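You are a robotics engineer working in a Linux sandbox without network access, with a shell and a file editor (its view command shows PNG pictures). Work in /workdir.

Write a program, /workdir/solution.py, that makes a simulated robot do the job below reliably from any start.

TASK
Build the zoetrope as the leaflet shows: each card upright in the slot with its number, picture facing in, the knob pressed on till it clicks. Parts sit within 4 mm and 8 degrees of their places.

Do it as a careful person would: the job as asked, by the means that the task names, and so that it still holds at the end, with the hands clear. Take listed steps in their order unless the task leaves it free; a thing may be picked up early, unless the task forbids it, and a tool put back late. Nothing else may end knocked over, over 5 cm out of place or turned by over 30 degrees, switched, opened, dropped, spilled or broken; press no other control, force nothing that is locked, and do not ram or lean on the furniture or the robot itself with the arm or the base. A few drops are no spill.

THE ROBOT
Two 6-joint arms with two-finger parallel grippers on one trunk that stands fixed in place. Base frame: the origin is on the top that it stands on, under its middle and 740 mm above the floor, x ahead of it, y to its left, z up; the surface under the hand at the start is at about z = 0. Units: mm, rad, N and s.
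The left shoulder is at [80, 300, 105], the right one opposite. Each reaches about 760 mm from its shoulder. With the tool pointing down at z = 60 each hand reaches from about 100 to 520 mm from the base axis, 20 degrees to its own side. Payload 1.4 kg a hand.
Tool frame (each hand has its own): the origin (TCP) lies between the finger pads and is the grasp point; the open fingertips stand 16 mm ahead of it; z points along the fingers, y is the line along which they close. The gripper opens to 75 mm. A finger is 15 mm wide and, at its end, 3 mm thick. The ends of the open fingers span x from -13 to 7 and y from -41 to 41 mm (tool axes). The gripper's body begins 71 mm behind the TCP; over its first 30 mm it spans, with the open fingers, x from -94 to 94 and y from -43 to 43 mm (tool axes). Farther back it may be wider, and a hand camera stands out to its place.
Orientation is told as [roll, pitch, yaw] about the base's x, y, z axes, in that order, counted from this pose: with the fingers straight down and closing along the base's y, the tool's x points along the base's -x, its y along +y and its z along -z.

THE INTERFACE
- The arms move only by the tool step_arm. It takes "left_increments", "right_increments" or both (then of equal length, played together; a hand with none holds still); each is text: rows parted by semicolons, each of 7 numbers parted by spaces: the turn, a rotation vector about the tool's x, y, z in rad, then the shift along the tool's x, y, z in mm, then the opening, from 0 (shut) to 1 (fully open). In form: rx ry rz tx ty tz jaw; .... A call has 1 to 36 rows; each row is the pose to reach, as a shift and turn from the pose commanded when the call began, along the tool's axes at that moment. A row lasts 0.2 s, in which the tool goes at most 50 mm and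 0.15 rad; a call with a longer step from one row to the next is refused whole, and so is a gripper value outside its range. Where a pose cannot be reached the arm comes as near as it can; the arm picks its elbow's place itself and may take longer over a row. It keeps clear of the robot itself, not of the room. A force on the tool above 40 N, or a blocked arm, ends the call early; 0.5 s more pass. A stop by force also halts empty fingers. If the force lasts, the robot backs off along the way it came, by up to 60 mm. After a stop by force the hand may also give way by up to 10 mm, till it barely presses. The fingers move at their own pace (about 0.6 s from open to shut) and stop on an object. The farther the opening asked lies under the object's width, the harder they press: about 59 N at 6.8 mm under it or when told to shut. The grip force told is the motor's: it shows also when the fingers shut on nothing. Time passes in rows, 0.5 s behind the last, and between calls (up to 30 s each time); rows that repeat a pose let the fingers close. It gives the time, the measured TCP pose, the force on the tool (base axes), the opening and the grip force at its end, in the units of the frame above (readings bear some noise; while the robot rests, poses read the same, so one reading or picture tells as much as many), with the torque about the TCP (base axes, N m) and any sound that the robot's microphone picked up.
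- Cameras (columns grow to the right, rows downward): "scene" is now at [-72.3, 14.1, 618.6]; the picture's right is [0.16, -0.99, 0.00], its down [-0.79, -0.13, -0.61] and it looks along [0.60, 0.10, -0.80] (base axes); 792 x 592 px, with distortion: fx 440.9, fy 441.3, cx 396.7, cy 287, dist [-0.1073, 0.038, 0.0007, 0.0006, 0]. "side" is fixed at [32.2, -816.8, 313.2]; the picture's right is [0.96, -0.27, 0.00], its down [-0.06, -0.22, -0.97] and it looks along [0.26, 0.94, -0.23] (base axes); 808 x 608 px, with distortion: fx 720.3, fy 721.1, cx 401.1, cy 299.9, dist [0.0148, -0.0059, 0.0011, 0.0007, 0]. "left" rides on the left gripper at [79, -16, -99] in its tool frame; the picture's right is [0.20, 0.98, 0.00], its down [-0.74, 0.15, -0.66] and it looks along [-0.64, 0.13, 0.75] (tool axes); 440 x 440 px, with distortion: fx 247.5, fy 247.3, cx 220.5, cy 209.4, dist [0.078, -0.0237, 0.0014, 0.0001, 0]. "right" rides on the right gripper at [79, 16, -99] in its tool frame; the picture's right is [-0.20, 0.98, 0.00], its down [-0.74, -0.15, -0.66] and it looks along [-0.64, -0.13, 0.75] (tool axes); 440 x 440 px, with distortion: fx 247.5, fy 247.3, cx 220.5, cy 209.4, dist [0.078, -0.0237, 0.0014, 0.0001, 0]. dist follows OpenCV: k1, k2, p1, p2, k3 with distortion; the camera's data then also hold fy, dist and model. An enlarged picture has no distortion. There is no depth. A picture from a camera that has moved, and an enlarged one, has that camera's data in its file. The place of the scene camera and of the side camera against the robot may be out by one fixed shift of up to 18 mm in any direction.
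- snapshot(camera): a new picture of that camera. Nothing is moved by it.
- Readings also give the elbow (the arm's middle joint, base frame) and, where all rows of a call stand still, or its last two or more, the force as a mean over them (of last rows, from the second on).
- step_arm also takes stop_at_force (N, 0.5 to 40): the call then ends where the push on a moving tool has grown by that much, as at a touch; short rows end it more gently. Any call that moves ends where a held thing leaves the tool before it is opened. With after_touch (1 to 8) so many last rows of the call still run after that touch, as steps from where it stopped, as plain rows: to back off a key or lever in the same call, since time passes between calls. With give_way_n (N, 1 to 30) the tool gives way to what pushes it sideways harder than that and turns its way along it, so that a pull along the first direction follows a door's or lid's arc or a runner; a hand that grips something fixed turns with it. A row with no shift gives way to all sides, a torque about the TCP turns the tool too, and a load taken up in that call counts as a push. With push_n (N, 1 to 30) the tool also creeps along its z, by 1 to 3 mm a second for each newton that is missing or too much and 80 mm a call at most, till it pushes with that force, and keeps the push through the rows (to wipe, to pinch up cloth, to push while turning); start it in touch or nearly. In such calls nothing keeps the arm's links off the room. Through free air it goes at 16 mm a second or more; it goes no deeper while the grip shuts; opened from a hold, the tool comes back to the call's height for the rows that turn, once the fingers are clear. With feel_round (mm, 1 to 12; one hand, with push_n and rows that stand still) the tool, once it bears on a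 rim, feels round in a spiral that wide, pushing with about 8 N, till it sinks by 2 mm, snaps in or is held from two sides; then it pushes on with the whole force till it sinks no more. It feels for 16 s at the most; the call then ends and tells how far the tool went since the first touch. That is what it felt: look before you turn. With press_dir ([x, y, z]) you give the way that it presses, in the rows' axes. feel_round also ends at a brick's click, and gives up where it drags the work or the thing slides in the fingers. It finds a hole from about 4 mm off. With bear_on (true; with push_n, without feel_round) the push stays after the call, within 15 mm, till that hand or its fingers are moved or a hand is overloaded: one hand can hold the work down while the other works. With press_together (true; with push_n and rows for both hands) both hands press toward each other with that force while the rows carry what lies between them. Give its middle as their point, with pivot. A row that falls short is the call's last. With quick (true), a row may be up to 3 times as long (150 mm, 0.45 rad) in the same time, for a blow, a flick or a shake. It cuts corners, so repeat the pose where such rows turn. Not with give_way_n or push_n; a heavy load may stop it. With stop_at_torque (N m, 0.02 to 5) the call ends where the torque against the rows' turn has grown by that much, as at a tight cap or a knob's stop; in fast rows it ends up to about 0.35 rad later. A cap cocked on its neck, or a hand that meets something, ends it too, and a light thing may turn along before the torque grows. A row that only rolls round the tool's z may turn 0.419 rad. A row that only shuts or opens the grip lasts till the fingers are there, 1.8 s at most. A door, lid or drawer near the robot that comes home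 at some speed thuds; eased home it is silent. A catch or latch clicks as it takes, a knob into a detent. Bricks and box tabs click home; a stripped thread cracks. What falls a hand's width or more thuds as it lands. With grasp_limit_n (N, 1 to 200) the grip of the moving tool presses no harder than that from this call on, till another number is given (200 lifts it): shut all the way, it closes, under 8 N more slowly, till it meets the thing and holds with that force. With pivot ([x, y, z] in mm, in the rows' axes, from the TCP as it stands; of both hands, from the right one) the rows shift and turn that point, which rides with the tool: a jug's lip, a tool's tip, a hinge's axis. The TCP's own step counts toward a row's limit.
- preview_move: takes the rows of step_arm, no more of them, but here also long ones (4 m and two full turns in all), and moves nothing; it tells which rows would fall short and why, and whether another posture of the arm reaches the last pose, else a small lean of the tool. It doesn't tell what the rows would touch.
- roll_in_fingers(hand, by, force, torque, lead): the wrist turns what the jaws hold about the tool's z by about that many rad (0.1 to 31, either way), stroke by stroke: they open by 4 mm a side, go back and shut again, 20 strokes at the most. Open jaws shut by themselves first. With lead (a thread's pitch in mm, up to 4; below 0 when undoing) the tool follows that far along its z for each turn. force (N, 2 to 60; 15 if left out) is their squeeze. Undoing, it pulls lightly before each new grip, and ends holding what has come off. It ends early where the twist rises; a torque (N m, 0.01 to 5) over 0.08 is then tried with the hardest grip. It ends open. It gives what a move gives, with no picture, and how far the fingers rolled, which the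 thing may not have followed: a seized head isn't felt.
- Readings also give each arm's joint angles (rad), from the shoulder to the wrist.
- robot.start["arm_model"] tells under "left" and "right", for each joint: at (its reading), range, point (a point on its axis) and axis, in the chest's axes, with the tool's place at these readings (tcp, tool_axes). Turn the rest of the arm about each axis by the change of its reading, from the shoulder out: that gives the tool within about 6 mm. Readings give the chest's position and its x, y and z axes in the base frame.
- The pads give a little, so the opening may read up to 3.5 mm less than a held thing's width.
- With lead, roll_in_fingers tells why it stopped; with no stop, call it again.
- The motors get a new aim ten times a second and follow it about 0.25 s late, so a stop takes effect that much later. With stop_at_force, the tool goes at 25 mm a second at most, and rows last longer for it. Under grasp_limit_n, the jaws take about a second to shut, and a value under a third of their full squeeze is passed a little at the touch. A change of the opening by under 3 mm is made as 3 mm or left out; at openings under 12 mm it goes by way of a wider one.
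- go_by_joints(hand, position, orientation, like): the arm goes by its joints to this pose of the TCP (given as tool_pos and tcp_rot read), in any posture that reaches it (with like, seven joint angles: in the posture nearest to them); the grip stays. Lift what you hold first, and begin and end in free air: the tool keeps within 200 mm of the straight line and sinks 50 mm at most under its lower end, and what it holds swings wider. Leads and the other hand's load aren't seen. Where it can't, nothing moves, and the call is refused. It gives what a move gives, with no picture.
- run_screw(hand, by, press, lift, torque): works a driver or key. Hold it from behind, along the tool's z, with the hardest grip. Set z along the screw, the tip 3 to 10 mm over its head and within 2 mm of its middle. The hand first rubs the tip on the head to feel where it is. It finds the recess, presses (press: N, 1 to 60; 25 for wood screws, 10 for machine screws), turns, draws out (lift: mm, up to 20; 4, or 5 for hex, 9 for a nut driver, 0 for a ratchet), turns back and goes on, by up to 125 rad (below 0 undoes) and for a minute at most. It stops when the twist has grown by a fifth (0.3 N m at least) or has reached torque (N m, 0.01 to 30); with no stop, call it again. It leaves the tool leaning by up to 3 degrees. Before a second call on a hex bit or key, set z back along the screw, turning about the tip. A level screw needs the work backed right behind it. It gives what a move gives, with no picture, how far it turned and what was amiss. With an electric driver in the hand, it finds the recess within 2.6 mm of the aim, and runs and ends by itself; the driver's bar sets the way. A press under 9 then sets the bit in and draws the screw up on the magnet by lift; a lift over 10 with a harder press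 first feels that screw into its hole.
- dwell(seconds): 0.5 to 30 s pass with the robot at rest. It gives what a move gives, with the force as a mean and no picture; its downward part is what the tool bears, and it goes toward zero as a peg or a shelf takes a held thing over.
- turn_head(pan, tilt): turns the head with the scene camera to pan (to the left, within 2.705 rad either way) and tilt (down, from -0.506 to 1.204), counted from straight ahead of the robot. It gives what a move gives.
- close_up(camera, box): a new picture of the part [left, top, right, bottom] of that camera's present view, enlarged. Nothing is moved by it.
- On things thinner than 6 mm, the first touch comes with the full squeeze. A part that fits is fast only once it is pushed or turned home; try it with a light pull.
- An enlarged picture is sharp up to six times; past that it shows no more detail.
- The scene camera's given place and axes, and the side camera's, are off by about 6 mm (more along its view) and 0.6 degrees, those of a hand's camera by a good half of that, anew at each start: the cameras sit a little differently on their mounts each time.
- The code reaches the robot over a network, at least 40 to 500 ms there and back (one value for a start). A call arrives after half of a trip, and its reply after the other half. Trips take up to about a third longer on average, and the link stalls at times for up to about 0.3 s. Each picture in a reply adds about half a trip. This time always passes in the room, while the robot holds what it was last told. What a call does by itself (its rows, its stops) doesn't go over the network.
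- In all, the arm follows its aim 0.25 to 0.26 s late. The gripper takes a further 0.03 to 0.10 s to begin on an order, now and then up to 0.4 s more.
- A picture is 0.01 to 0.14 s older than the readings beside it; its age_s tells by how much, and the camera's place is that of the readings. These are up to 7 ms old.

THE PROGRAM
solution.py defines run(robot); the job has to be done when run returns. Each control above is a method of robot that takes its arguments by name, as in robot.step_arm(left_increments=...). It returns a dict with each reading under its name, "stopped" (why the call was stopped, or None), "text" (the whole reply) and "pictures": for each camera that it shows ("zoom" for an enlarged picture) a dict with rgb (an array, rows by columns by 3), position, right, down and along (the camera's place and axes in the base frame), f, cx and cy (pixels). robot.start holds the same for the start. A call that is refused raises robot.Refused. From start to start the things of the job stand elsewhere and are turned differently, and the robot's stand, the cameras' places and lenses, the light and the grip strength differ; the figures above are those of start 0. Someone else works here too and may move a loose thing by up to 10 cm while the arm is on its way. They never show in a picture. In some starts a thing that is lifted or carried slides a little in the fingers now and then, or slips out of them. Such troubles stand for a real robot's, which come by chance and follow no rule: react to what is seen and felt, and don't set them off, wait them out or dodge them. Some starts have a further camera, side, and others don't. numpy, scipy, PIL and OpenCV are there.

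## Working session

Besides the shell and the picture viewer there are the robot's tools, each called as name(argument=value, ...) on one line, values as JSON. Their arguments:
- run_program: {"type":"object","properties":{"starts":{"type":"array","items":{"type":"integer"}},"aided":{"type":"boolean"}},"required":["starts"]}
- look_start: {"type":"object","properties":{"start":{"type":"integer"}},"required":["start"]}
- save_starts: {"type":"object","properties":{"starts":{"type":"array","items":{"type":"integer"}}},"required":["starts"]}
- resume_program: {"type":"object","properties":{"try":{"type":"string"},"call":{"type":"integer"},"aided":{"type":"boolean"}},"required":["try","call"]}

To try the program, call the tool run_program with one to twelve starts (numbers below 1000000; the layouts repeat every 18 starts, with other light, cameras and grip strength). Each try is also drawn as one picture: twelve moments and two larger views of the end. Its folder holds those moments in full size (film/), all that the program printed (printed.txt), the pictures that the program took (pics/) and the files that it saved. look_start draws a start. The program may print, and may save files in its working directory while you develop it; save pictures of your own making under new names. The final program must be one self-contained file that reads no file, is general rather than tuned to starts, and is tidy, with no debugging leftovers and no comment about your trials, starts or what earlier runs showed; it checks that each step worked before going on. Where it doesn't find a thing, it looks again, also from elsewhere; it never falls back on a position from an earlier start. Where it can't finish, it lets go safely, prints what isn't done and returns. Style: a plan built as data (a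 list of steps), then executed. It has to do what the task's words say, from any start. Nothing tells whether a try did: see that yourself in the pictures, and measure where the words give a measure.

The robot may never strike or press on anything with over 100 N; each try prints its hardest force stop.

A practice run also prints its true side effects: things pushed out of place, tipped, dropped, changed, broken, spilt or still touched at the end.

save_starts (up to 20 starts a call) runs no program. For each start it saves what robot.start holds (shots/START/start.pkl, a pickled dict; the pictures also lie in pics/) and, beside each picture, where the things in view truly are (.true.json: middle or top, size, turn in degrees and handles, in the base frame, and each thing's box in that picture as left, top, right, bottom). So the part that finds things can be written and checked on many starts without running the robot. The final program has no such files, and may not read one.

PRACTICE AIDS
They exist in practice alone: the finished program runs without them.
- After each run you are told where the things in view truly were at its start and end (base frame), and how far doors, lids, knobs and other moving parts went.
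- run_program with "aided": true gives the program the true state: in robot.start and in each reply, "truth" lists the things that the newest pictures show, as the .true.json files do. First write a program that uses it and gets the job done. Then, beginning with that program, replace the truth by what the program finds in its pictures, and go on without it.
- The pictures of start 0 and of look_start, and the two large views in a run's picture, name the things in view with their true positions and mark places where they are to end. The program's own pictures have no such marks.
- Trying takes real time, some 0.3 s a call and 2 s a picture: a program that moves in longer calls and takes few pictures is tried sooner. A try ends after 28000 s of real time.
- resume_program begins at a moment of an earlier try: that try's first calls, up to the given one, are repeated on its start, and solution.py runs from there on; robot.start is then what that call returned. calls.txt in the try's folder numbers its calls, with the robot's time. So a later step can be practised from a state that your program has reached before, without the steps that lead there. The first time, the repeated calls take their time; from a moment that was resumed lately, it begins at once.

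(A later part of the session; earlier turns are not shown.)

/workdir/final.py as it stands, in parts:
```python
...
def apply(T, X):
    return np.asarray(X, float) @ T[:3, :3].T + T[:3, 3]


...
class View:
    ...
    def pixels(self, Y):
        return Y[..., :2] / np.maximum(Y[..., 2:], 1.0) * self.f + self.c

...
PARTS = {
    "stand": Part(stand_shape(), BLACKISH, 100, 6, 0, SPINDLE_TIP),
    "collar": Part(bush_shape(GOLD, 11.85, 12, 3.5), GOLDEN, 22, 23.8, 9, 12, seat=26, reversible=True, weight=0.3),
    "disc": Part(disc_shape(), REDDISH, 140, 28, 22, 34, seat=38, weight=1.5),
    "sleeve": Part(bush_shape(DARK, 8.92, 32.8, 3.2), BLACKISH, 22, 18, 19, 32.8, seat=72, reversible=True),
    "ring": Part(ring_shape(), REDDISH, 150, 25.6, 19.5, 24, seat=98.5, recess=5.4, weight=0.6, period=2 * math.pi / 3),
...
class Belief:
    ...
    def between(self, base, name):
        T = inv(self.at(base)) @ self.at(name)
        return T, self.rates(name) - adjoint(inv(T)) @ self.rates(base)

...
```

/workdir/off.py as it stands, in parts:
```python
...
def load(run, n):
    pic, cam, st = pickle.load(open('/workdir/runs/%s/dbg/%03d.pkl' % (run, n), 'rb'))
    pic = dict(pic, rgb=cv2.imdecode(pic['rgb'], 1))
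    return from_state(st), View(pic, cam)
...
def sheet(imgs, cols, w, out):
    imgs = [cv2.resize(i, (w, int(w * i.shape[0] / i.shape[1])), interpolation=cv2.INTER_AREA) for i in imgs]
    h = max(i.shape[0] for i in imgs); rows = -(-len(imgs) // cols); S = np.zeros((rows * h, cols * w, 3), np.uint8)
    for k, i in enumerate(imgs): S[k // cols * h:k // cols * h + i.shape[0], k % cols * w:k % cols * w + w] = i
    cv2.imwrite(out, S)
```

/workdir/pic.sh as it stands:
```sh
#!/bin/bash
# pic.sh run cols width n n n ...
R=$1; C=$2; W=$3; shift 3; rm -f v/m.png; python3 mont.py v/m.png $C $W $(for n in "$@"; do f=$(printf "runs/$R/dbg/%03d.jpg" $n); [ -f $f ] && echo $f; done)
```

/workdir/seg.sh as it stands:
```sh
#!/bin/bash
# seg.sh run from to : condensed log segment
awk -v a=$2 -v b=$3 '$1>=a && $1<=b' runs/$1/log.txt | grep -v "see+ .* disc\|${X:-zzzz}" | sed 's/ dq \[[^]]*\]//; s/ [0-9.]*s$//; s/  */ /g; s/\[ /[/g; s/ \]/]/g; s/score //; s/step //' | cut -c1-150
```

View /workdir/v/m.png

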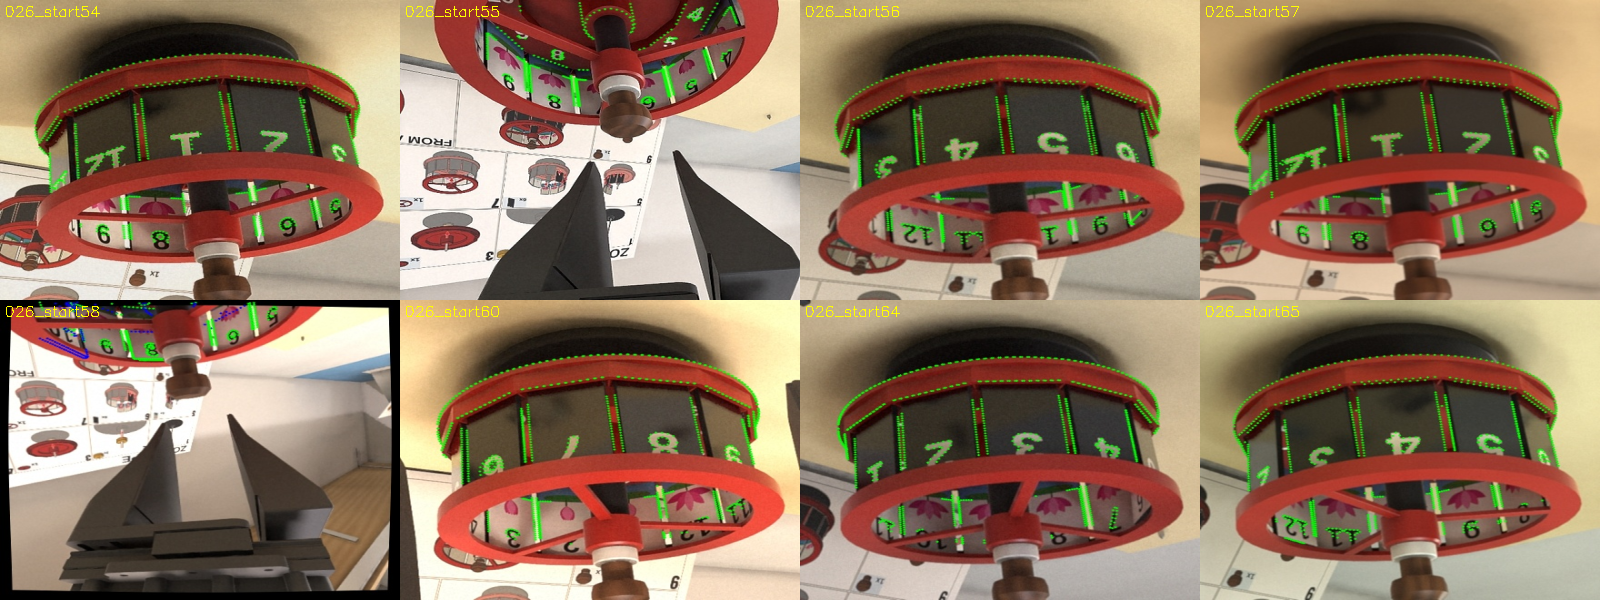

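```bash
cd /workdir && X="stand\|board" ./seg.sh 026_start55 232 275 | cut -c1-125 | head -100
```

```text
232 drive right by [16.7 308.7 43.3] short [-0.9 -1.5 -0.3] F [-3.0, -3.1, -3.0] w 2.1
235 see scene disc 0.59/0.59 n 261 sur 0.6 [-0.2 0.1 0.2] [-0.1 0.1 -0.]
235 see left disc 0.50/0.51 n 701 sur 2.5 [-0.3 -0.3 -0.3] [-0.2 0.3 -0.]
235 see right disc 0.58/0.56 n 513 sur 0.8 [0.3 -0.6 -0.6] [-0.4 0.5 0.]
235 see scene card 4 0.89/0.90 n 90 sur 0.1 [-0.1 -0.3 0.2] [0.3 0.8 0.5]
235 see left card 4 0.73/0.73 n 108 sur 3.1 [0.1 -0.9 0.5] [-0.2 -1. -0.6]
235 see right card 4 0.90/0.90 n 83 sur 1.8 [0. -0.1 -0.5] [0.1 0.1 -0.5]
236 drive right by [21.9 10.5 -18.] short [1.4 1.7 -0.2] F [-4.7, -2.8, -2.0] w 2.1
239 see scene disc 0.56/0.55 n 283 sur 0.2 [-0.4 0. 0.4] [-0. 0. 0.]
239 see left disc 0.55/0.55 n 680 sur 0.9 [-0. -0.1 -0.] [-0.2 0.2 -0.]
239 see right disc 0.64/0.63 n 480 sur 1.0 [0.4 -0.9 0.4] [-0.1 0.1 -0.]
239 see scene card 4 0.67/0.58 n 63 sur 4.0 [1.5 -2. -0.8] [-0.2 -0.2 0.3]
239 see+ scene card 4 0.92/0.92 n 71 sur 13.3 [-2.6 -0.4 2.9] [0. 0.7 -5.]
239 rel card 4 [3.2 0.5 12.9] r[-0.4 -0.7 -4.8] 5.01
240 drive right by [1.8 2. -0.1] short [0. 0.9 0.3] F [1.7, 1.3, 0.8] w 2.1
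243 see scene disc 0.56/0.54 n 281 sur 0.3 [-0.4 0. 0.5] [-0. 0.1 0.]
243 see left disc 0.54/0.55 n 687 sur 0.4 [0. -0.1 -0.1] [-0.1 0.1 -0.]
243 see right disc 0.61/0.60 n 488 sur 2.4 [-1. -0.1 0.5] [-0.2 -0. 0.3]
243 see scene card 4 0.63/0.57 n 60 sur 2.5 [1.3 0.1 -1.5] [0.2 -0.2 1.]
243 see+ scene card 4 0.91/0.91 n 59 sur 11.7 [0.7 0.8 -1.8] [0.2 0.4 5.3]
243 rel card 4 [-0.4 1.3 12.2] r[0. 0.1 0.5] 5.10
244 drive right by [-0.9 1. 0.5] short [0.7 0.5 1.1] F [-2.3, -3.6, -1.3] w 2.1
247 see scene disc 0.55/0.53 n 276 sur 0.3 [-0.4 0. 0.6] [0. 0. -0.]
247 see left disc 0.54/0.54 n 685 sur 0.3 [-0. -0. -0.] [-0.1 0.1 -0.]
247 see right disc 0.62/0.61 n 468 sur 0.2 [-0. 0.2 -0.2] [-0.1 0. 0.]
247 see scene card 4 0.71/0.64 n 61 sur 10.8 [0.6 -2.6 1.6] [-0. -0.2 -0.5]
247 rel card 4 [0.9 3.2 12.] r[0.3 0.1 -0.1] 5.17
248 drive right by [-0.5 3. 0.8] short [0.3 0.3 -1.2] F [-4.0, -4.2, -3.0] w 2.1
251 see scene disc 0.55/0.52 n 269 sur 0.2 [-0.3 0. 0.3] [0. -0. 0.1]
251 see left disc 0.53/0.54 n 690 sur 0.2 [-0. -0.1 -0.1] [-0.1 0.1 -0.1]
251 see right disc 0.60/0.58 n 481 sur 2.0 [-0.6 0.5 0.1] [0. 0.1 0.]
251 see scene card 4 0.51/0.36 n 65 sur 4.5 [-0.6 1.9 -0.5] [-0. -0.1 0.2]
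251 see+ scene card 4 0.91/0.91 n 61 sur 11.6 [-0. 2.5 -1.9] [-0. 0.3 5.]
251 rel card 4 [0.3 -1.3 13.7] r[0.1 -0. -0.2] 5.24
252 drive right by [0.8 -1.1 -13.2] short [-0.1 0.7 -7.2] F [1.0, 0.7, 16.1] w 2.1
255 see scene disc 0.49/0.48 n 261 sur 11.8 [-0.8 -0.1 0.3] [0.6 -0.5 0.1]
255 see left disc 0.52/0.53 n 693 sur 18.9 [0. 0.1 0.2] [0.6 -0.9 -0.1]
255 see right disc 0.56/0.53 n 456 sur 14.3 [1. -1.6 -0.8] [0.3 -0.7 0.]
255 see scene card 4 0.51/0.35 n 58 sur 0.0 [-0.2 -0. 0.1] [0. 0.2 -0.]
255 see+ scene card 4 0.92/0.91 n 55 sur 10.7 [1.1 0.6 -1.6] [0. -0.1 4.9]
255 rel card 4 [-0.2 -1.5 9.7] r[-0.3 -0.4 -0.] 5.32
256 drive right by [0. -1.4 3.] short [-1. -1.3 0.4] F [3.8, 2.8, 0.6] w 2.1
259 see scene disc 0.54/0.51 n 271 sur 0.5 [-0.1 -0. 0.2] [0.2 -0. 0.1]
259 see left disc 0.54/0.55 n 687 sur 0.5 [0.1 -0.1 0.1] [0. -0.1 -0.1]
259 see right disc 0.59/0.57 n 475 sur 19.4 [1.2 0. 1.5] [0.2 -0.2 -0.1]
259 see scene card 4 0.50/0.32 n 60 sur 0.4 [-0.5 0.6 0.2] [0.1 0.2 -0.]
259 see+ scene card 4 0.93/0.93 n 57 sur 11.0 [0.9 1.2 -1.5] [0. -0.2 4.9]
259 rel card 4 [-0.2 -1.7 11.5] r[-0.2 -0.5 -0.] 5.39
260 drive right by [0.1 -1.6 1.1] short [0.3 -0. 0.6] F [2.9, 3.5, 1.2] w 2.1
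263 see scene disc 0.53/0.50 n 262 sur 3.1 [0.2 0.1 0.1] [-0.2 0.2 0.3]
263 see left disc 0.53/0.54 n 685 sur 5.9 [0.1 -0.1 -0.1] [-0.4 0.4 0.]
263 see right disc 0.59/0.57 n 479 sur 4.0 [0.2 -0.2 0.3] [-0.2 0.4 -0.2]
263 see scene card 4 0.62/0.56 n 61 sur 12.7 [-4. 0.3 5.1] [0. 0.5 -1.6]
263 see+ scene card 4 0.92/0.91 n 54 sur 11.2 [0.9 0.8 -1.7] [-0. 0. 5.]
263 rel card 4 [1.2 -0.5 11.7] r[-0.2 -0.1 -1.3] 5.47
264 drive right by [1.1 0.3 1.] short [-0. 0.2 0.] F [-1.3, -1.0, -1.0] w 2.1
267 see scene disc 0.54/0.51 n 265 sur 0.9 [0.1 0. 0.1] [-0.1 0.2 0.1]
267 see left disc 0.54/0.54 n 689 sur 1.8 [0. -0. -0.1] [-0.2 0.2 0.]
267 see right disc 0.61/0.59 n 482 sur 2.0 [-0.2 -0.5 -0.3] [-0.2 0.2 -0.1]
267 see scene card 4 0.51/0.36 n 55 sur 0.4 [-0.7 0.1 0.8] [0.1 0.1 -0.3]
267 see+ scene card 4 0.91/0.90 n 54 sur 16.5 [1.2 0.9 -4.2] [0. -0.1 6.]
267 rel card 4 [-0.2 -0. 12.7] r[-0.1 0.3 -0.2] 5.54
268 drive right by [-0.1 0.3 -12.2] short [-0. 2.8 -6.7] F [-1.9, 2.5, 19.5] w 2.1
271 see scene disc 0.48/0.44 n 242 sur 9.5 [-0.7 -0. 0.5] [0.6 -0.3 2.]
271 see left disc 0.52/0.53 n 686 sur 17.0 [0.1 -0. -0.] [0.7 -0.7 0.6]
271 see right disc 0.57/0.56 n 487 sur 15.1 [-1.1 0.6 -1.7] [0.4 -0.2 0.7]
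271 see scene card 4 0.54/0.46 n 50 sur 2.0 [-1.2 -0.3 1.7] [0.1 0.2 -0.6]
271 see+ scene card 4 0.92/0.92 n 43 sur 19.2 [-2.4 6.8 -2.5] [7.4 4.4 6.3]
271 rel card 4 [-0.2 0.5 9.4] r[0.7 -0.1 -3.5] 5.61
272 drive right by [-0.1 -0.4 3.4] short [-0.2 2.8 0.3] F [1.5, 2.3, -2.0] w 2.1
275 see scene disc 0.38/0.31 n 260 sur 6.1 [0.3 -0. 0.1] [-0.3 0.4 0.4]
275 see left disc 0.55/0.56 n 683 sur 3.0 [-0.6 -0.2 0.6] [-0.2 0.3 0.1]
275 see right disc 0.63/0.63 n 487 sur 7.7 [-1. 1.3 1.7] [0.2 0.1 0.2]
275 see scene card 4 0.86/0.86 n 44 sur 5.1 [-2.7 -0. 3.1] [-0.4 0.8 -0.9]
275 rel card 4 [2.2 0. 8.3] r[0.7 1.3 -5.1] 5.66
```

```bash
cd /workdir && ./pic.sh 026_start55 3 530 241 242 243; grep -h "rel card" runs/026*/log.txt | awk '{v=$NF; b=(v<0.5)?"<0.5":(v<0.8)?"<0.8":(v<1.2)?"<1.2":(v<2)?"<2":">2"; c[b]++} END{for(k in c) print k,c[k]}'; cat src/e_belief.py | sed -n 1,113p
```

```text
<0.5 207
<2 28
<1.2 19
>2 42
<0.8 57


# ---------------------------------------------------------------- what is known of where things are

def doubt_of(turn, shift):
    """A pose's covariance from the deviations of its turn (rad) and shift (mm), each one number or three."""
    return np.diag(np.concatenate([np.broadcast_to(turn, 3), np.broadcast_to(shift, 3)]).astype(float) ** 2)


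class Belief:
    """A tree of frames with one joint covariance of their errors (a Kalman filter).

    An arm is the chain foot, joints (with unknown offsets), wrist, hand. The hand's own link stands for play, and is
    forgotten as the arm moves.
    """
    PLAY, DRIFT = doubt_of(0.004, 0.7), doubt_of(0.007, 2.5)

    def __init__(self):
        self.parent, self.place, self.rows, self.shape = {}, {}, {}, {}
        self.joints, self.offsets = {}, {}
        self.P = np.zeros((0, 0))

    def put(self, name, parent, T, doubt=doubt_of(0, 0), shape=None):
        if name not in self.rows:
            self.rows[name] = slice(len(self.P), len(self.P) + 6)
            self.P = np.pad(self.P, (0, 6))
        self.P[self.rows[name]] = self.P[:, self.rows[name]] = 0
        self.parent[name], self.place[name] = parent, T
        self.loosen(name, doubt)
        if shape:
            self.shape[name] = shape

    def put_arm(self, side, q, mount):
        self.joints[side], self.offsets[side] = q, np.zeros(6)
        self.put(side + " foot", None, frame(None, FOOT[side]), doubt_of(0.008, 3))
        self.put(side + " joints", side + " foot", None, doubt_of(0.02, 0.03))
        self.put(side + " wrist", side + " joints", frame(), doubt_of(0.03, 6))
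        self.put(side, side + " wrist", frame(), self.PLAY)
        self.put(side + " camera", side, mount, doubt_of(0.005, (2.5, 2.5, 4.5)))

    def loosen(self, name, doubt):
        self.P[self.rows[name], self.rows[name]] += doubt

    def shift(self, name, move, doubt=0):
        """Moves a frame along its own axes."""
        rows, A = self.rows[name], adjoint(inv(move))
        self.place[name] = self.place[name] @ move
        self.P[rows] = A @ self.P[rows]
        self.P[:, rows] = self.P[:, rows] @ A.T
        self.loosen(name, doubt)

    def moved(self, side, q):
        way, self.joints[side] = norm(q - self.joints[side]), q
        kept = math.exp(-way / 0.12)
        self.P[self.rows[side]] *= kept
        self.P[:, self.rows[side]] *= kept
        self.place[side] = blend(frame(), self.place[side], kept)
        self.loosen(side, self.PLAY * (1 - kept ** 2))
        self.loosen(side + " wrist", self.DRIFT * min(way, 1.5) * min(3 * way, 1))

    def link(self, name):
        if self.place[name] is not None:
            return self.place[name]
        side = name.split()[0]
        return frame(None, -FOOT[side]) @ forward(side, self.joints[side] + self.offsets[side])

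    def at(self, name):
        return frame() if name is None else self.at(self.parent[name]) @ self.link(name)

    def rates(self, name):
        """How a frame moves, in its own axes, with each error of the state."""
        if name is None:
            return np.zeros((6, len(self.P)))
        J, own = adjoint(inv(self.link(name))) @ self.rates(self.parent[name]), np.eye(6)
        if self.place[name] is None:
            side = name.split()[0]
            q = self.joints[side] + self.offsets[side]
            steps = [inv(forward(side, q)) @ forward(side, q + 1e-5 * axis) for axis in own]
            own = np.array([[S[2, 1], S[0, 2], S[1, 0], *S[:3, 3]] for S in steps]).T / 1e-5
        J[:, self.rows[name]] += own
        return J

    def between(self, base, name):
        T = inv(self.at(base)) @ self.at(name)
        return T, self.rates(name) - adjoint(inv(T)) @ self.rates(base)

    def deviation(self, base, name):
        """How far (mm) a frame's origin may well be from where it is thought to be against another."""
        J = self.between(base, name)[1][3:]
        return math.sqrt(max(np.linalg.eigvalsh(J @ self.P @ J.T)[-1], 0))

    def attach(self, name, parent):
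        self.place[name], J = self.between(parent, name)
        self.parent[name] = parent
        self.P[self.rows[name]] = J @ self.P
        self.P[:, self.rows[name]] = self.P @ J.T

    def learn(self, J, information, pull, noise):
        gain = self.P @ J.T @ np.linalg.inv(np.eye(6) + information @ (J @ self.P @ J.T + noise))
        self.P = self.P - gain @ information @ (J @ self.P)
        self.P = (self.P + self.P.T) / 2
        change = gain @ pull
        for name, rows in self.rows.items():
            if self.place[name] is None:
                self.offsets[name.split()[0]] += change[rows]
            else:
                self.place[name] = self.place[name] @ twisted(change[rows])

    def joints_for(self, side, T):
        """The joint readings at which a hand truly is at T, or None."""
        tool = self.place[side + " wrist"] @ self.place[side]
        q = inverse(side, frame(None, FOOT[side]) @ inv(self.place[side + " foot"]) @ T @ inv(tool))
        return None if q is None else q - self.offsets[side]
```

View /workdir/v/m.png

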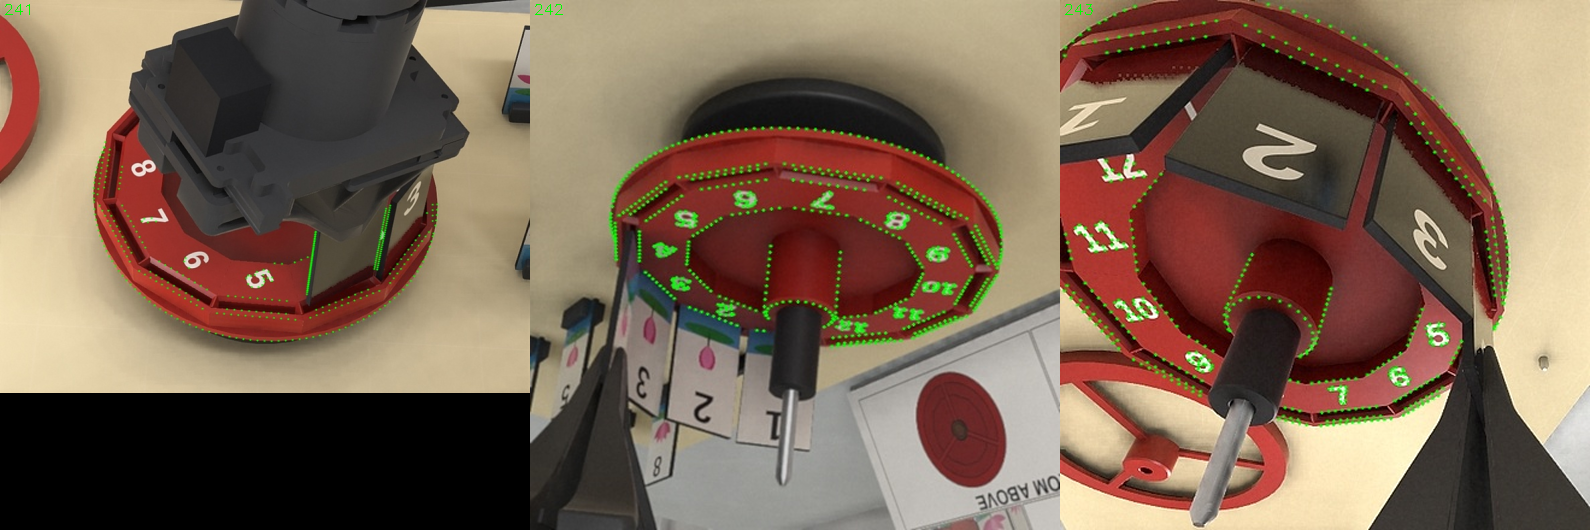

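```bash
cd /workdir && X="stand\|board\|disc" ./seg.sh 026_start60 180 212 | cut -c1-110 | head -42; echo; X="stand\|board\|disc" ./seg.sh 026_start65 266 279 | cut -c1-110;echo; X="stand\|board\|disc" ./seg.sh 026_start65 448 476 | cut -c1-110
```

```text
181 see left card 2 0.57/0.56 n 75 sur 12.5 [-1.1 2.2 1.4] [-0.1 0.3 -1.5]
181 see+ left card 2 0.85/0.86 n 67 sur 11.4 [0.3 -1.3 -0.7] [-0.5 0.1 4.9]
181 see scene card 2 0.94/0.93 n 75 sur 26.9 [-5.7 0.2 7.9] [-1.2 0.5 1.6]
181 see+ scene card 2 0.96/0.95 n 74 sur 5.6 [-1.3 -0.8 2.6] [-1.4 0. 3.2]
181 rel card 2 [-1. 0.3 11.1] r[0. -1.1 1.5] 0.49
182 drive right by [-1.3 1.8 1.4] short [0.6 -0.4 -1.] F [3.3, 1.8, 1.9] w 2.3
185 see left card 2 0.84/0.84 n 77 sur 11.2 [0.1 3.2 1.3] [0.2 0.3 -1.4]
185 see scene card 2 0.86/0.83 n 103 sur 32.1 [-8.3 1.1 9.6] [-0. 1.1 1.]
185 rel card 2 [1.3 1.3 11.5] r[0.8 0.6 -0.] 0.41
186 drive right by [1.7 -1. 1.3] short [0.3 0.1 0.] F [3.7, 3.0, 2.1] w 2.3
189 see left card 2 0.65/0.62 n 83 sur 15.9 [-0.2 3.5 1.5] [0.6 -0.6 -1.5]
189 see+ left card 2 0.79/0.77 n 77 sur 9.9 [-5.3 -0.9 0.6] [-1.3 5.3 -3.3]
189 see scene card 2 0.57/0.59 n 84 sur 16.7 [-3.4 -1.9 3.4] [-3.1 1.5 1.2]
189 rel card 2 [2.3 -0.1 11.9] r[-1. -1. -1.7] 0.41
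190 drive right by [1.6 -0.3 0.7] short [0.5 -0.3 -0.1] F [-3.5, -2.6, -2.1] w 2.3
193 see left card 2 0.57/0.54 n 75 sur 3.9 [1.2 1.8 0.7] [0.9 -1.2 -0.4]
193 see+ left card 2 0.79/0.69 n 77 sur 28.0 [-4.6 1.7 1.6] [-0.5 4.7 -7.1]
193 see scene card 2 0.13/0.10 n 73 sur 1.8 [-0.7 -2.2 0.1] [-2.4 0.3 -0.]
193 rel card 2 [3.8 -3.2 13.1] r[-4.7 -4.1 -6.1] 1.99
194 drive right by [0.3 -0.2 35.] short [0.5 0.5 -0.5] F [1.6, 1.2, 0.6] w 2.3
197 see scene card 1 0.87/0.89 n 116 sur 0.8 [-1. 0.5 2.1] [0.1 -0.4 -0.2]
197 see right card 1 0.80/0.79 n 109 sur 4.0 [0.6 0.2 -1.9] [0.1 0.6 -0.5]
197 skew card 1 0.13 [-0.1 -0.1 -0.4] r[-0.1 -0.2 -0.6]
198 drive left by [3.1 4. 0.4] short [0.6 -0.3 -0.1] F [2.5, -1.1, 0.7] w 74.9
199 drive left by [-205. 519.1 35.1] short [0.7 -0.3 -0.8] F [0.4, 4.0, 2.1] w 74.9
200 drive right by [-15.3 20.1 -19.] short [-0.4 0.1 0.6] F [-2.8, -2.0, -2.6] w 2.3
201 drive left by [206.1 -519.9 -36.] short [-0.6 0.1 0.8] F [-2.0, 1.0, -1.3] w 74.9
204 see left card 2 0.44/0.34 n 103 sur 2.6 [1.4 0.1 -0.5] [1.1 -2.2 2.]
204 see+ left card 2 0.44/0.34 n 103 sur 2.0 [-2.6 -5.4 0.4] [-5.7 2.6 1.4]
204 see scene card 2 0.47/0.42 n 99 sur 16.2 [-4.3 -4.4 6.2] [-5.9 1.9 4.1]
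204 see+ scene card 2 0.55/0.31 n 100 sur 7.2 [0.6 3.6 3.] [7.5 -3.7 -3.4]
204 see right card 2 0.24/0.17 n 87 sur 34.9 [3.3 -2. -5.4] [-0. -0.3 2.1]
205 drive right by [17. -19.2 -19.9] short [0.8 -1.9 -0.7] F [1.9, 3.5, 4.7] w 2.3
208 see left card 2 0.52/0.31 n 92 sur 19.7 [0.2 4.1 3.] [1. -1.9 -2.2]
208 see+ left card 2 0.55/0.34 n 84 sur 5.7 [-3.8 -1.6 2.] [-2.1 2.9 -3.4]
208 see scene card 2 0.30/0.26 n 109 sur 5.6 [-2.2 0.3 2.5] [-1. -0. 0.6]
208 see+ scene card 2 0.71/0.51 n 113 sur 32.3 [1.8 3.2 2.8] [2.1 -7. 6.7]
208 rel card 2 [1.3 -0.9 14.6] r[0.1 2.2 4.7] 1.38
209 drive right by [1.7 -3.4 -1.8] short [-0.5 -0.8 -1.7] F [0.9, 3.5, 10.1] w 2.3
212 see left card 2 0.44/0.26 n 74 sur 4.4 [2.4 1.7 -1.] [0.3 -0.5 -0.4]
212 see+ left card 2 0.82/0.82 n 75 sur 17.0 [-1.3 -3. -3.2] [-4.7 5.6 5.6]
212 see scene card 2 0.97/0.97 n 65 sur 19.2 [3.2 -5.2 -6.] [-1.7 -0.5 -1.6]

266 drive right by [-1.7 2.3 -41.9] short [0.5 0.5 1.8] F [-4.7, 0.0, -1.7] w 17.4
267 see right card 3 0.90/0.87 n 134 sur 2.8 [-0.6 1.2 1.7] [0.3 -0.4 0.2]
268 drive right by [-0.3 1.3 3.6] short [1. -0.3 1.9] F [1.2, 0.2, -2.7] w 17.4
269 see right card 3 0.87/0.85 n 134 sur 7.1 [-0. 0.7 1.] [0.2 0. -0.1]
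270 grip right 0 -> 2.1 32.9
271 drive right by [0.2 -0.3 30.] short [-0.5 0.5 -0.4] F [-2.2, 0.7, -2.6] w 2.1
271 in hand [1.3 0.7 1.2] r[0. -0.1 0.1]
272 drive right by [-0.1 210.6 44.3] short [-0.1 -2.2 4.8] F [6.0, 3.8, 1.8] w 2.1
275 see scene card 3 0.69/0.74 n 130 sur 1.5 [2.3 -3.6 -4.1] [-0.7 -0.7 0.1]
275 see+ scene card 3 0.70/0.74 n 129 sur 1.1 [2.5 -3.6 -4.4] [-0.7 -0.8 0.1]
275 see left card 3 0.82/0.81 n 100 sur 2.0 [-0.9 -0.1 1.5] [-0.3 0.2 0.4]
275 see right card 3 0.75/0.73 n 117 sur 1.6 [-0.2 0.8 0.9] [0.1 0.6 -0.2]
276 drive right by [-23.9 -5.6 -11.1] short [0.2 2. 2.5] F [7.0, 4.3, 1.7] w 2.1
279 see left card 3 0.93/0.94 n 107 sur 0.9 [0.3 -1.2 0.4] [-0.1 -0. 0.]
279 see scene card 3 0.71/0.77 n 96 sur 2.0 [2.4 -0.2 -2.8] [0. 0.1 -0.2]
279 rel card 3 [1.6 -4.3 10.6] r[0.4 -0.2 -0.4] 0.40

449 see scene card 8 0.87/0.87 n 60 sur 2.1 [1.4 -0.1 -1.9] [-0.2 0. 0.6]
449 rel card 8 [0.8 -3.8 12.5] r[0.1 0. 0.7] 1.11
450 drive right by [3. -2.8 0.2] short [0.1 0.2 -0.9] F [1.4, 3.4, 0.4] w 2.3
453 see scene card 8 0.63/0.57 n 65 sur 0.0 [0.2 -0. -0.2] [0. -0. 0.1]
453 see+ scene card 8 0.84/0.84 n 74 sur 29.6 [-3.9 -1. 4.7] [-0.1 1.5 -7.5]
453 rel card 8 [1.6 0.7 13.9] r[-0.8 -1.1 -7.2] 5.10
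454 drive right by [-0.4 1.8 -1.] short [-0.3 -0.7 0.3] F [3.6, 4.4, 1.5] w 2.3
457 see scene card 8 0.71/0.64 n 54 sur 16.5 [-0.9 -2.4 2.8] [0. 0.1 -1.8]
457 see+ scene card 8 0.73/0.66 n 50 sur 3.1 [0.8 -2.5 1.1] [0.1 0.7 -2.4]
457 rel card 8 [-0.9 3.6 11.4] r[-0. -0.1 -1.8] 5.18
458 drive right by [-3. 2.3 1.4] short [0.3 -1.4 -1.3] F [1.9, 2.2, -1.4] w 2.3
461 see scene card 8 0.53/0.25 n 54 sur 33.3 [2.9 -4.8 3.2] [-0.4 -0.7 -0.5]
461 see+ scene card 8 0.43/0.24 n 53 sur 5.1 [-9.2 10.4 2.6] [6.5 5.4 -0.1]
461 rel card 8 [-1.9 4.6 15.8] r[0.7 0.5 -0.7] 1.89
462 drive right by [0.2 -0.3 35.] short [-1.4 0.7 0.6] F [0.3, -0.8, 1.0] w 2.3
465 see left card 6 0.85/0.70 n 141 sur 0.7 [-1.4 0.8 0.9] [0.1 0.1 -0.1]
465 see right card 6 0.71/0.67 n 104 sur 1.9 [-0.1 -0.2 0.1] [0.5 0.5 0.3]
465 see right card 7 0.65/0.61 n 105 sur 0.6 [-0.4 0.2 0.6] [0.4 0.3 0.4]
465 see+ right card 7 0.72/0.57 n 117 sur 6.9 [0. -2.4 8.9] [1.1 0.6 1.3]
465 see left card 7 0.89/0.90 n 94 sur 0.2 [-0.2 0.4 -0.] [-0. -0. -0.]
465 skew card 6 0.12 [0.1 -0.4 0.1] r[-0.4 0.6 0.2]
465 skew card 7 0.14 [-0.1 -0.5 0.2] r[-0.3 0.2 0.4]
466 drive right by [-23.6 -12.1 -20.2] short [-0.1 -1.1 2.] F [2.9, 3.7, 1.5] w 2.3
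469 see scene card 8 0.29/0.23 n 66 sur 1.8 [-1.9 3.4 1.2] [0.8 -0.5 0.8]
469 see+ scene card 8 0.35/0.28 n 69 sur 10.8 [-0.9 4.1 -2.] [0.1 -3. 5.6]
469 see left card 8 0.58/0.36 n 67 sur 13.0 [6.6 -1.4 -3.7] [-1.6 -3.3 0.5]
469 see right card 8 0.75/0.77 n 104 sur 13.1 [-9.1 9.8 4.6] [3.7 3.5 1.3]
470 drive right by [20.3 8.8 -17.] short [-0.1 0.9 -0.4] F [-3.5, -2.1, -0.9] w 2.3
473 see scene card 8 0.60/0.58 n 52 sur 3.1 [-0.6 -1.1 2.2] [-1.2 -0.8 -0.5]
473 see+ scene card 8 0.76/0.71 n 52 sur 7.2 [1.5 -3.3 1.2] [0.5 0.5 -3.6]
473 rel card 8 [1.1 -0.5 14.1] r[1.3 0.1 0.1] 1.17
474 drive right by [1.9 -0.6 -13.6] short [1. 0.9 -9.8] F [-3.0, -2.0, 13.3] w 2.3
```

```bash
cd /workdir && cat src/c_fit.py; sed -n '/^class Shape/,$p' src/b_view.py | head -120
```

```text
def twisted(step):
    return frame(rot(step[:3]), step[3:])


def adjoint(T):
    """Carries a small motion (turn, shift) from a frame's own axes to its parent's."""
    R, A = T[:3, :3], np.zeros((6, 6))
    A[:3, :3] = A[3:, 3:] = R
    A[3:, :3] = np.cross(T[:3, 3], R.T).T
    return A


def pixel_rates(view, M, P):
    """How the pixels of a part's points move with a small motion of the part in its own frame."""
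    Y = apply(M, P)
    g = np.zeros((len(P), 2, 3))
    g[:, 0, 0], g[:, 1, 1] = view.f[0] / Y[:, 2], view.f[1] / Y[:, 2]
    g[:, :, 2] = -view.f * Y[:, :2] / Y[:, 2:] ** 2
    g = g @ M[:3, :3]
    return np.concatenate([np.cross(P[:, None], g), g], -1)


@dataclass
class Match:
    """What one picture tells of a part's pose M in the camera's frame, as a correction to the expected pose."""
    M: np.ndarray
    step: np.ndarray
    information: np.ndarray
    pull: np.ndarray
    score: float            # the share of the outline that lies on edges
    closure: float          # the same, with each side of the outline counting alike and a missing one dearly
    count: int
    surprise: float

    @property
    def merit(self):
        return self.score - 0.003 * self.surprise


def settle_outline(view, M, cov, outline, step, doubt):
    """Draws an outline onto the picture's edges from a first guess."""
    prior = np.linalg.inv(cov + 1e-10 * np.eye(6))
    doubts = [max(1.0, doubt * 0.62 ** k) for k in range(int(math.log(max(doubt, 1)) / 0.478) + 4)]
    for k, doubt in enumerate(doubts):
        now = M @ twisted(step)
        if k in (0, len(doubts) - 3):
            edges = outline(now)
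        Y, uv, n = image_edges(view, now, *edges[:3])
        seen = view.shows(uv) & (Y[:, 2] > 30)
        if seen.sum() < 8:
            return None
        offset, clear = find_edges(view, uv[seen], n[seen], edges[3][seen], doubt)
        J = np.einsum("ni,nij->nj", n[seen], pixel_rates(view, now, edges[0][seen]))
        J = np.hstack([J[:, :3] @ rot(-step[:3] / 2), J[:, 3:] @ rot(-step[:3])])
        noise = np.hypot(0.4, 0.12 * view.f[0] / Y[seen, 2])
        wanted = offset + J @ step
        for _ in range(4):
            miss = wanted - J @ step
            weight = clear / (1 + (miss / (0.8 * doubt + noise)) ** 2) ** 2
            weight = weight / noise ** 2 * min(1, 40 / seen.sum()) / doubt
            information, pull = J.T @ (J * weight[:, None]), J.T @ (weight * wanted)
            step = np.linalg.solve(information + prior, pull)
    hit = clear * (np.abs(wanted - J @ step) < 0.5 + 1.5 * noise)
    sides = np.maximum(n[seen] @ circle(1, 0, 8)[:, :2].T, 0) ** 8
    closure = np.exp(np.average(np.log(hit @ sides / (sides.sum(0) + 1e-9) + 0.1), weights=np.minimum(sides.sum(0), 3))) - 0.1
    return Match(M @ twisted(step), step, information, pull, hit.mean(), closure, len(hit), step @ prior @ step)


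def match_outline(view, M, cov, outline, tries=3):
    """Finds a part expected at M, give or take `cov`; `outline` gives its visible edges for a pose."""
    P, D, O, cues = outline(M)
    if len(P) < 8:
        return None
    Y, uv, n = image_edges(view, M, P, D, O)
    near = view.shows(uv, -40) & (Y[:, 2] > 30)
    if near.sum() < 8:
        return None
    rates = pixel_rates(view, M, P[near])
    mean = rates.mean(0)
    spread = mean @ cov @ mean.T
    gain = cov @ mean.T @ np.linalg.inv(spread + 0.25 * np.eye(2))
    J = np.einsum("ni,nij->nj", n[near], rates)
    slack = math.sqrt(max(np.mean(dots(J @ (cov - gain @ mean @ cov), J)), 0))
    shifts, cell = likely_shifts(view, uv[near], n[near], cues[near], spread, min(slack, 0.04 * np.ptp(uv[near], axis=0).max()), tries)
    found = [settle_outline(view, M, cov, outline, gain @ shift, max(1.5, cell, slack)) for shift in shifts]
    return max(filter(None, found), key=lambda m: m.merit, default=None)


def pattern_turn(view, M, pattern, visible):
    """The turn about its axis that lays a red part's pattern on the picture, and how well it fits then (0..1)."""
    X, pale = pattern
    uv = view.pixels(apply(M, X))
    seen = view.shows(uv) & visible(M, X.reshape(-1, 3)).reshape(pale.shape)
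    if seen.mean() < 0.2:
        return 0.0, 0.0
    rgb = sample(view.blurred(0.8), uv) + 4
    shade = rgb[..., 1] / (rgb[..., 0] + rgb[..., 1])
    shade = (shade - shade[seen].mean()) * seen

    def slide(a, b):
        return np.fft.irfft(np.fft.rfft(a) * np.fft.rfft(b).conj()).sum(0)

    spread = slide(seen, pale ** 2) - slide(seen, pale) ** 2 / seen.sum()
    fit = slide(shade, pale) / np.sqrt((shade ** 2).sum() * np.maximum(spread, 0.3 * spread.max()) + 1e-9)
    return wrap(2 * math.pi * fit.argmax() / len(fit)), float(fit.max())
class Shape:
    """Points on a part's edges. Each has two faces, and cues for when the first, the second or both show."""

    def __init__(self, pitch):
        self.pitch, self.rows, self.flanks, self.solids = pitch, np.zeros((0, 15)), [], []
        self.pattern = None         # points on circles round the axis, and how pale the part looks there
        self.backdrops = []         # solids against which the part's own dark edges don't show

    @cached_property
    def cloud(self):
        """Points that stand for the part in clearances and in framing pictures."""
        points = np.vstack([solid.corners for solid in self.solids] + [self.rows[:, :3]])
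        return points[np.unique(np.floor(points / 4), axis=0, return_index=True)[1]]

    @cached_property
    def middle(self):
        return (self.cloud.min(0) + self.cloud.max(0)) / 2

    @cached_property
    def radius(self):
        return float(np.linalg.norm(self.cloud - self.middle, axis=1).max())

    def add(self, *columns):
        n = len(columns[0])
        self.rows = np.vstack([self.rows, np.hstack([np.broadcast_to(c, (n, 3)) for c in columns])])

    def spread(self, length):
        n = max(1, round(length / self.pitch))
        return ((np.arange(n) + 0.5) / n)[:, None]

    def line(self, a, b, face1, face2, cues, R=np.eye(3)):
        a, b = R @ a, R @ b
        self.add(a + (b - a) * self.spread(norm(b - a)), unit(b - a), R @ unit(face1), R @ unit(face2), cues)

    def painted(self, a, b, face, cue):
        """A border between colours on a flat face; the cue's inside lies left of the way from a to b."""
        out = 0.01 * unit(np.cross(np.subtract(b, a), face))
        self.line(a, b, face - out, face + out, (NONE, NONE, cue))

    def printed(self, loop, face, cue):
        for a, b in zip(loop, np.roll(loop, -1, 0)):
            if math.dist(a, b) > 1.5:
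                self.painted(a, b, face, cue)

    def rim(self, r, z, face1, face2, cues):
        """A circular edge; its faces are given as (outward, upward)."""
        out = circle(1, 0, max(12, round(2 * math.pi * r / self.pitch)))
        faces = [out * unit(f)[0] + EZ * unit(f)[1] for f in (face1, face2)]
        self.add(out * r + EZ * z, np.cross(EZ, out), *faces, cues)

    def turned(self, profile, cue, creases=(), skip=()):
        """A convex body of revolution from (radius, height) pairs, bottom to top."""
        faces = [(0, -1)] + [(b[1] - a[1], a[0] - b[0]) for a, b in zip(profile, profile[1:])] + [(0, 1)]
        for k, (r, z) in enumerate(profile):
            if k not in skip:
                self.rim(r, z, faces[k], faces[k + 1], (cue, cue, ANY if k in creases else NONE))
        self.flanks += [(*a, *b, cue) for a, b in zip(profile, profile[1:]) if math.dist(a, b) > 2]
        self.solids.append(Solid(np.vstack([circle(r, z) for r, z in profile])))

    def outline(self, eye):
        """Points, tangents, outward directions and cues of the edges that face an eye."""
        P, D, A, B, C = np.split(self.rows, 5, axis=1)
        sight = (eye - P) / np.linalg.norm(eye - P, axis=1, keepdims=True)
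        grazing = 0.2 * (dots(A, B) > 0.99)
        a, b = dots(A, sight) > grazing, dots(B, sight) > grazing
        parts = [(P, D, np.where((a & b)[:, None], B - A, A + B), np.select([a & b, a, b], [C[:, 2], C[:, 0], C[:, 1]]))]
        for r0, z0, r1, z1, cue in self.flanks:
            c = (r0 + (r1 - r0) * (eye[2] - z0) / (z1 - z0)) / max(math.hypot(*eye[:2]), 1e-6)
            for s in (-1, 1) if abs(c) < 1 else ():
                out = circle(1, 0, 1, math.atan2(eye[1], eye[0]) + s * math.acos(c))[0]
                way = out * (r1 - r0) + EZ * (z1 - z0)
                X = out * r0 + EZ * z0 + way * self.spread(norm(way))
                parts.append((X, X * 0 + unit(way), X * 0 + out * (z1 - z0) + EZ * (r0 - r1), np.full(len(X), cue)))
        P, D, O, C = (np.concatenate(column) for column in zip(*parts))
        keep = C != NONE
        for solid in self.solids:
            keep &= ~solid.hides(P, eye, -0.3)
        for solid in self.backdrops:
            keep &= (C != DARK) | ~solid.hides(P, 2 * P - eye, 0)
        return P[keep], D[keep], O[keep], C[keep].astype(int)


# ---------------------------------------------------------------- matching edges

def image_edges(view, M, P, D, O):
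    """Edge points of a part at M in the camera's frame: their places there, pixels and outward normals."""
    Y = apply(M, P)
    uv = view.pixels(Y)
    along = view.pixels(Y + 0.1 * D @ M[:3, :3].T) - uv
    n = along[:, ::-1] * (1, -1) / (np.linalg.norm(along, axis=1, keepdims=True) + 1e-9)
    return Y, uv, n * np.where(dots(n, view.pixels(Y + 0.1 * O @ M[:3, :3].T) - uv) < 0, -1, 1)[:, None]


def cue_steps(fall, cues):
    """How strongly colour differences (inside less outside) show each edge's cue."""
    out = np.linalg.norm(fall, axis=-1) * 0.6
    for cue in set(cues.tolist()) - {ANY}:
        out[cues == cue] = fall[cues == cue] @ np.array(CUES[cue], np.float32)
    return out


def find_edges(view, uv, n, cues, doubt):
    """Offset along each normal to the likeliest edge within a few `doubt` pixels, and its clearness (0..1)."""
    reach = int(2.5 * doubt + 3)
    s = np.arange(-reach - 1, reach + 2, dtype=float)
    line = uv[:, None] + n[:, None] * s[:, None]
    side = (n[:, ::-1] * (1.5, -1.5))[:, None]
    left, mid, right = (sample(view.blurred(0.8), line + k * side) for k in (-1, 0, 1))
    colour = (left + mid + right) / 3
    fall = colour[:, :-2] - colour[:, 2:]
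    step = cue_steps(fall, cues)
    square = dots(fall, fall)
    aslant = dots(left - right, left - right)[:, 1:-1]
    floor = 2.0 + 4.0 * view.grain + 0.02 * colour[:, 1:-1].mean(-1)
    clear = step.clip(0) ** 2 / (step ** 2 + floor ** 2) * square / (square + aslant + 1e-6)
    peak = np.zeros(step.shape, bool)
    peak[:, 1:-1] = (step[:, 1:-1] >= step[:, :-2]) & (step[:, 1:-1] > step[:, 2:])
    worth = peak * clear * step.clip(0) ** 0.3 * np.exp(-0.5 * (s[1:-1] / (1.5 * doubt + 0.5)) ** 2)
    i, k = np.arange(len(uv)), worth.argmax(1).clip(1, step.shape[1] - 2)
    a, b, c = step[i, k - 1], step[i, k], step[i, k + 1]
```

```bash
cd /workdir && cat > crop.py <<'E'
import sys
from off import *
ims=[]
for a in sys.argv[1:]:
    run,n,name=a.split(':'); name=name.replace('_',' '); n=int(n)
    b,v=load(run,n)
    M=b.belief.between(v.camera+' camera',name)[0]
    uv=v.pixels(apply(M,PARTS[name].shape.cloud)); c=uv.mean(0); h=max(np.ptp(uv,axis=0).max()*0.62,40)
    for img in (v.rgb[...,::-1].copy(), cv2.imread('runs/%s/dbg/%03d.jpg'%(run,n))):
        A=np.array([[200/h,0,200-200/h*c[0]],[0,200/h,200-200/h*c[1]]])
        o=cv2.warpAffine(img,A,(400,400),flags=cv2.INTER_CUBIC); cv2.putText(o,'%d %s'%(n,v.camera),(4,16),0,.5,(0,255,255),1); ims.append(o)
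sheet(ims,4,400,'v/m.png')
E
python3 crop.py 026_start55:241:card_4 026_start65:451:card_8 026_start60:179:card_2 026_start60:180:card_2
```

```text
(no output)
```

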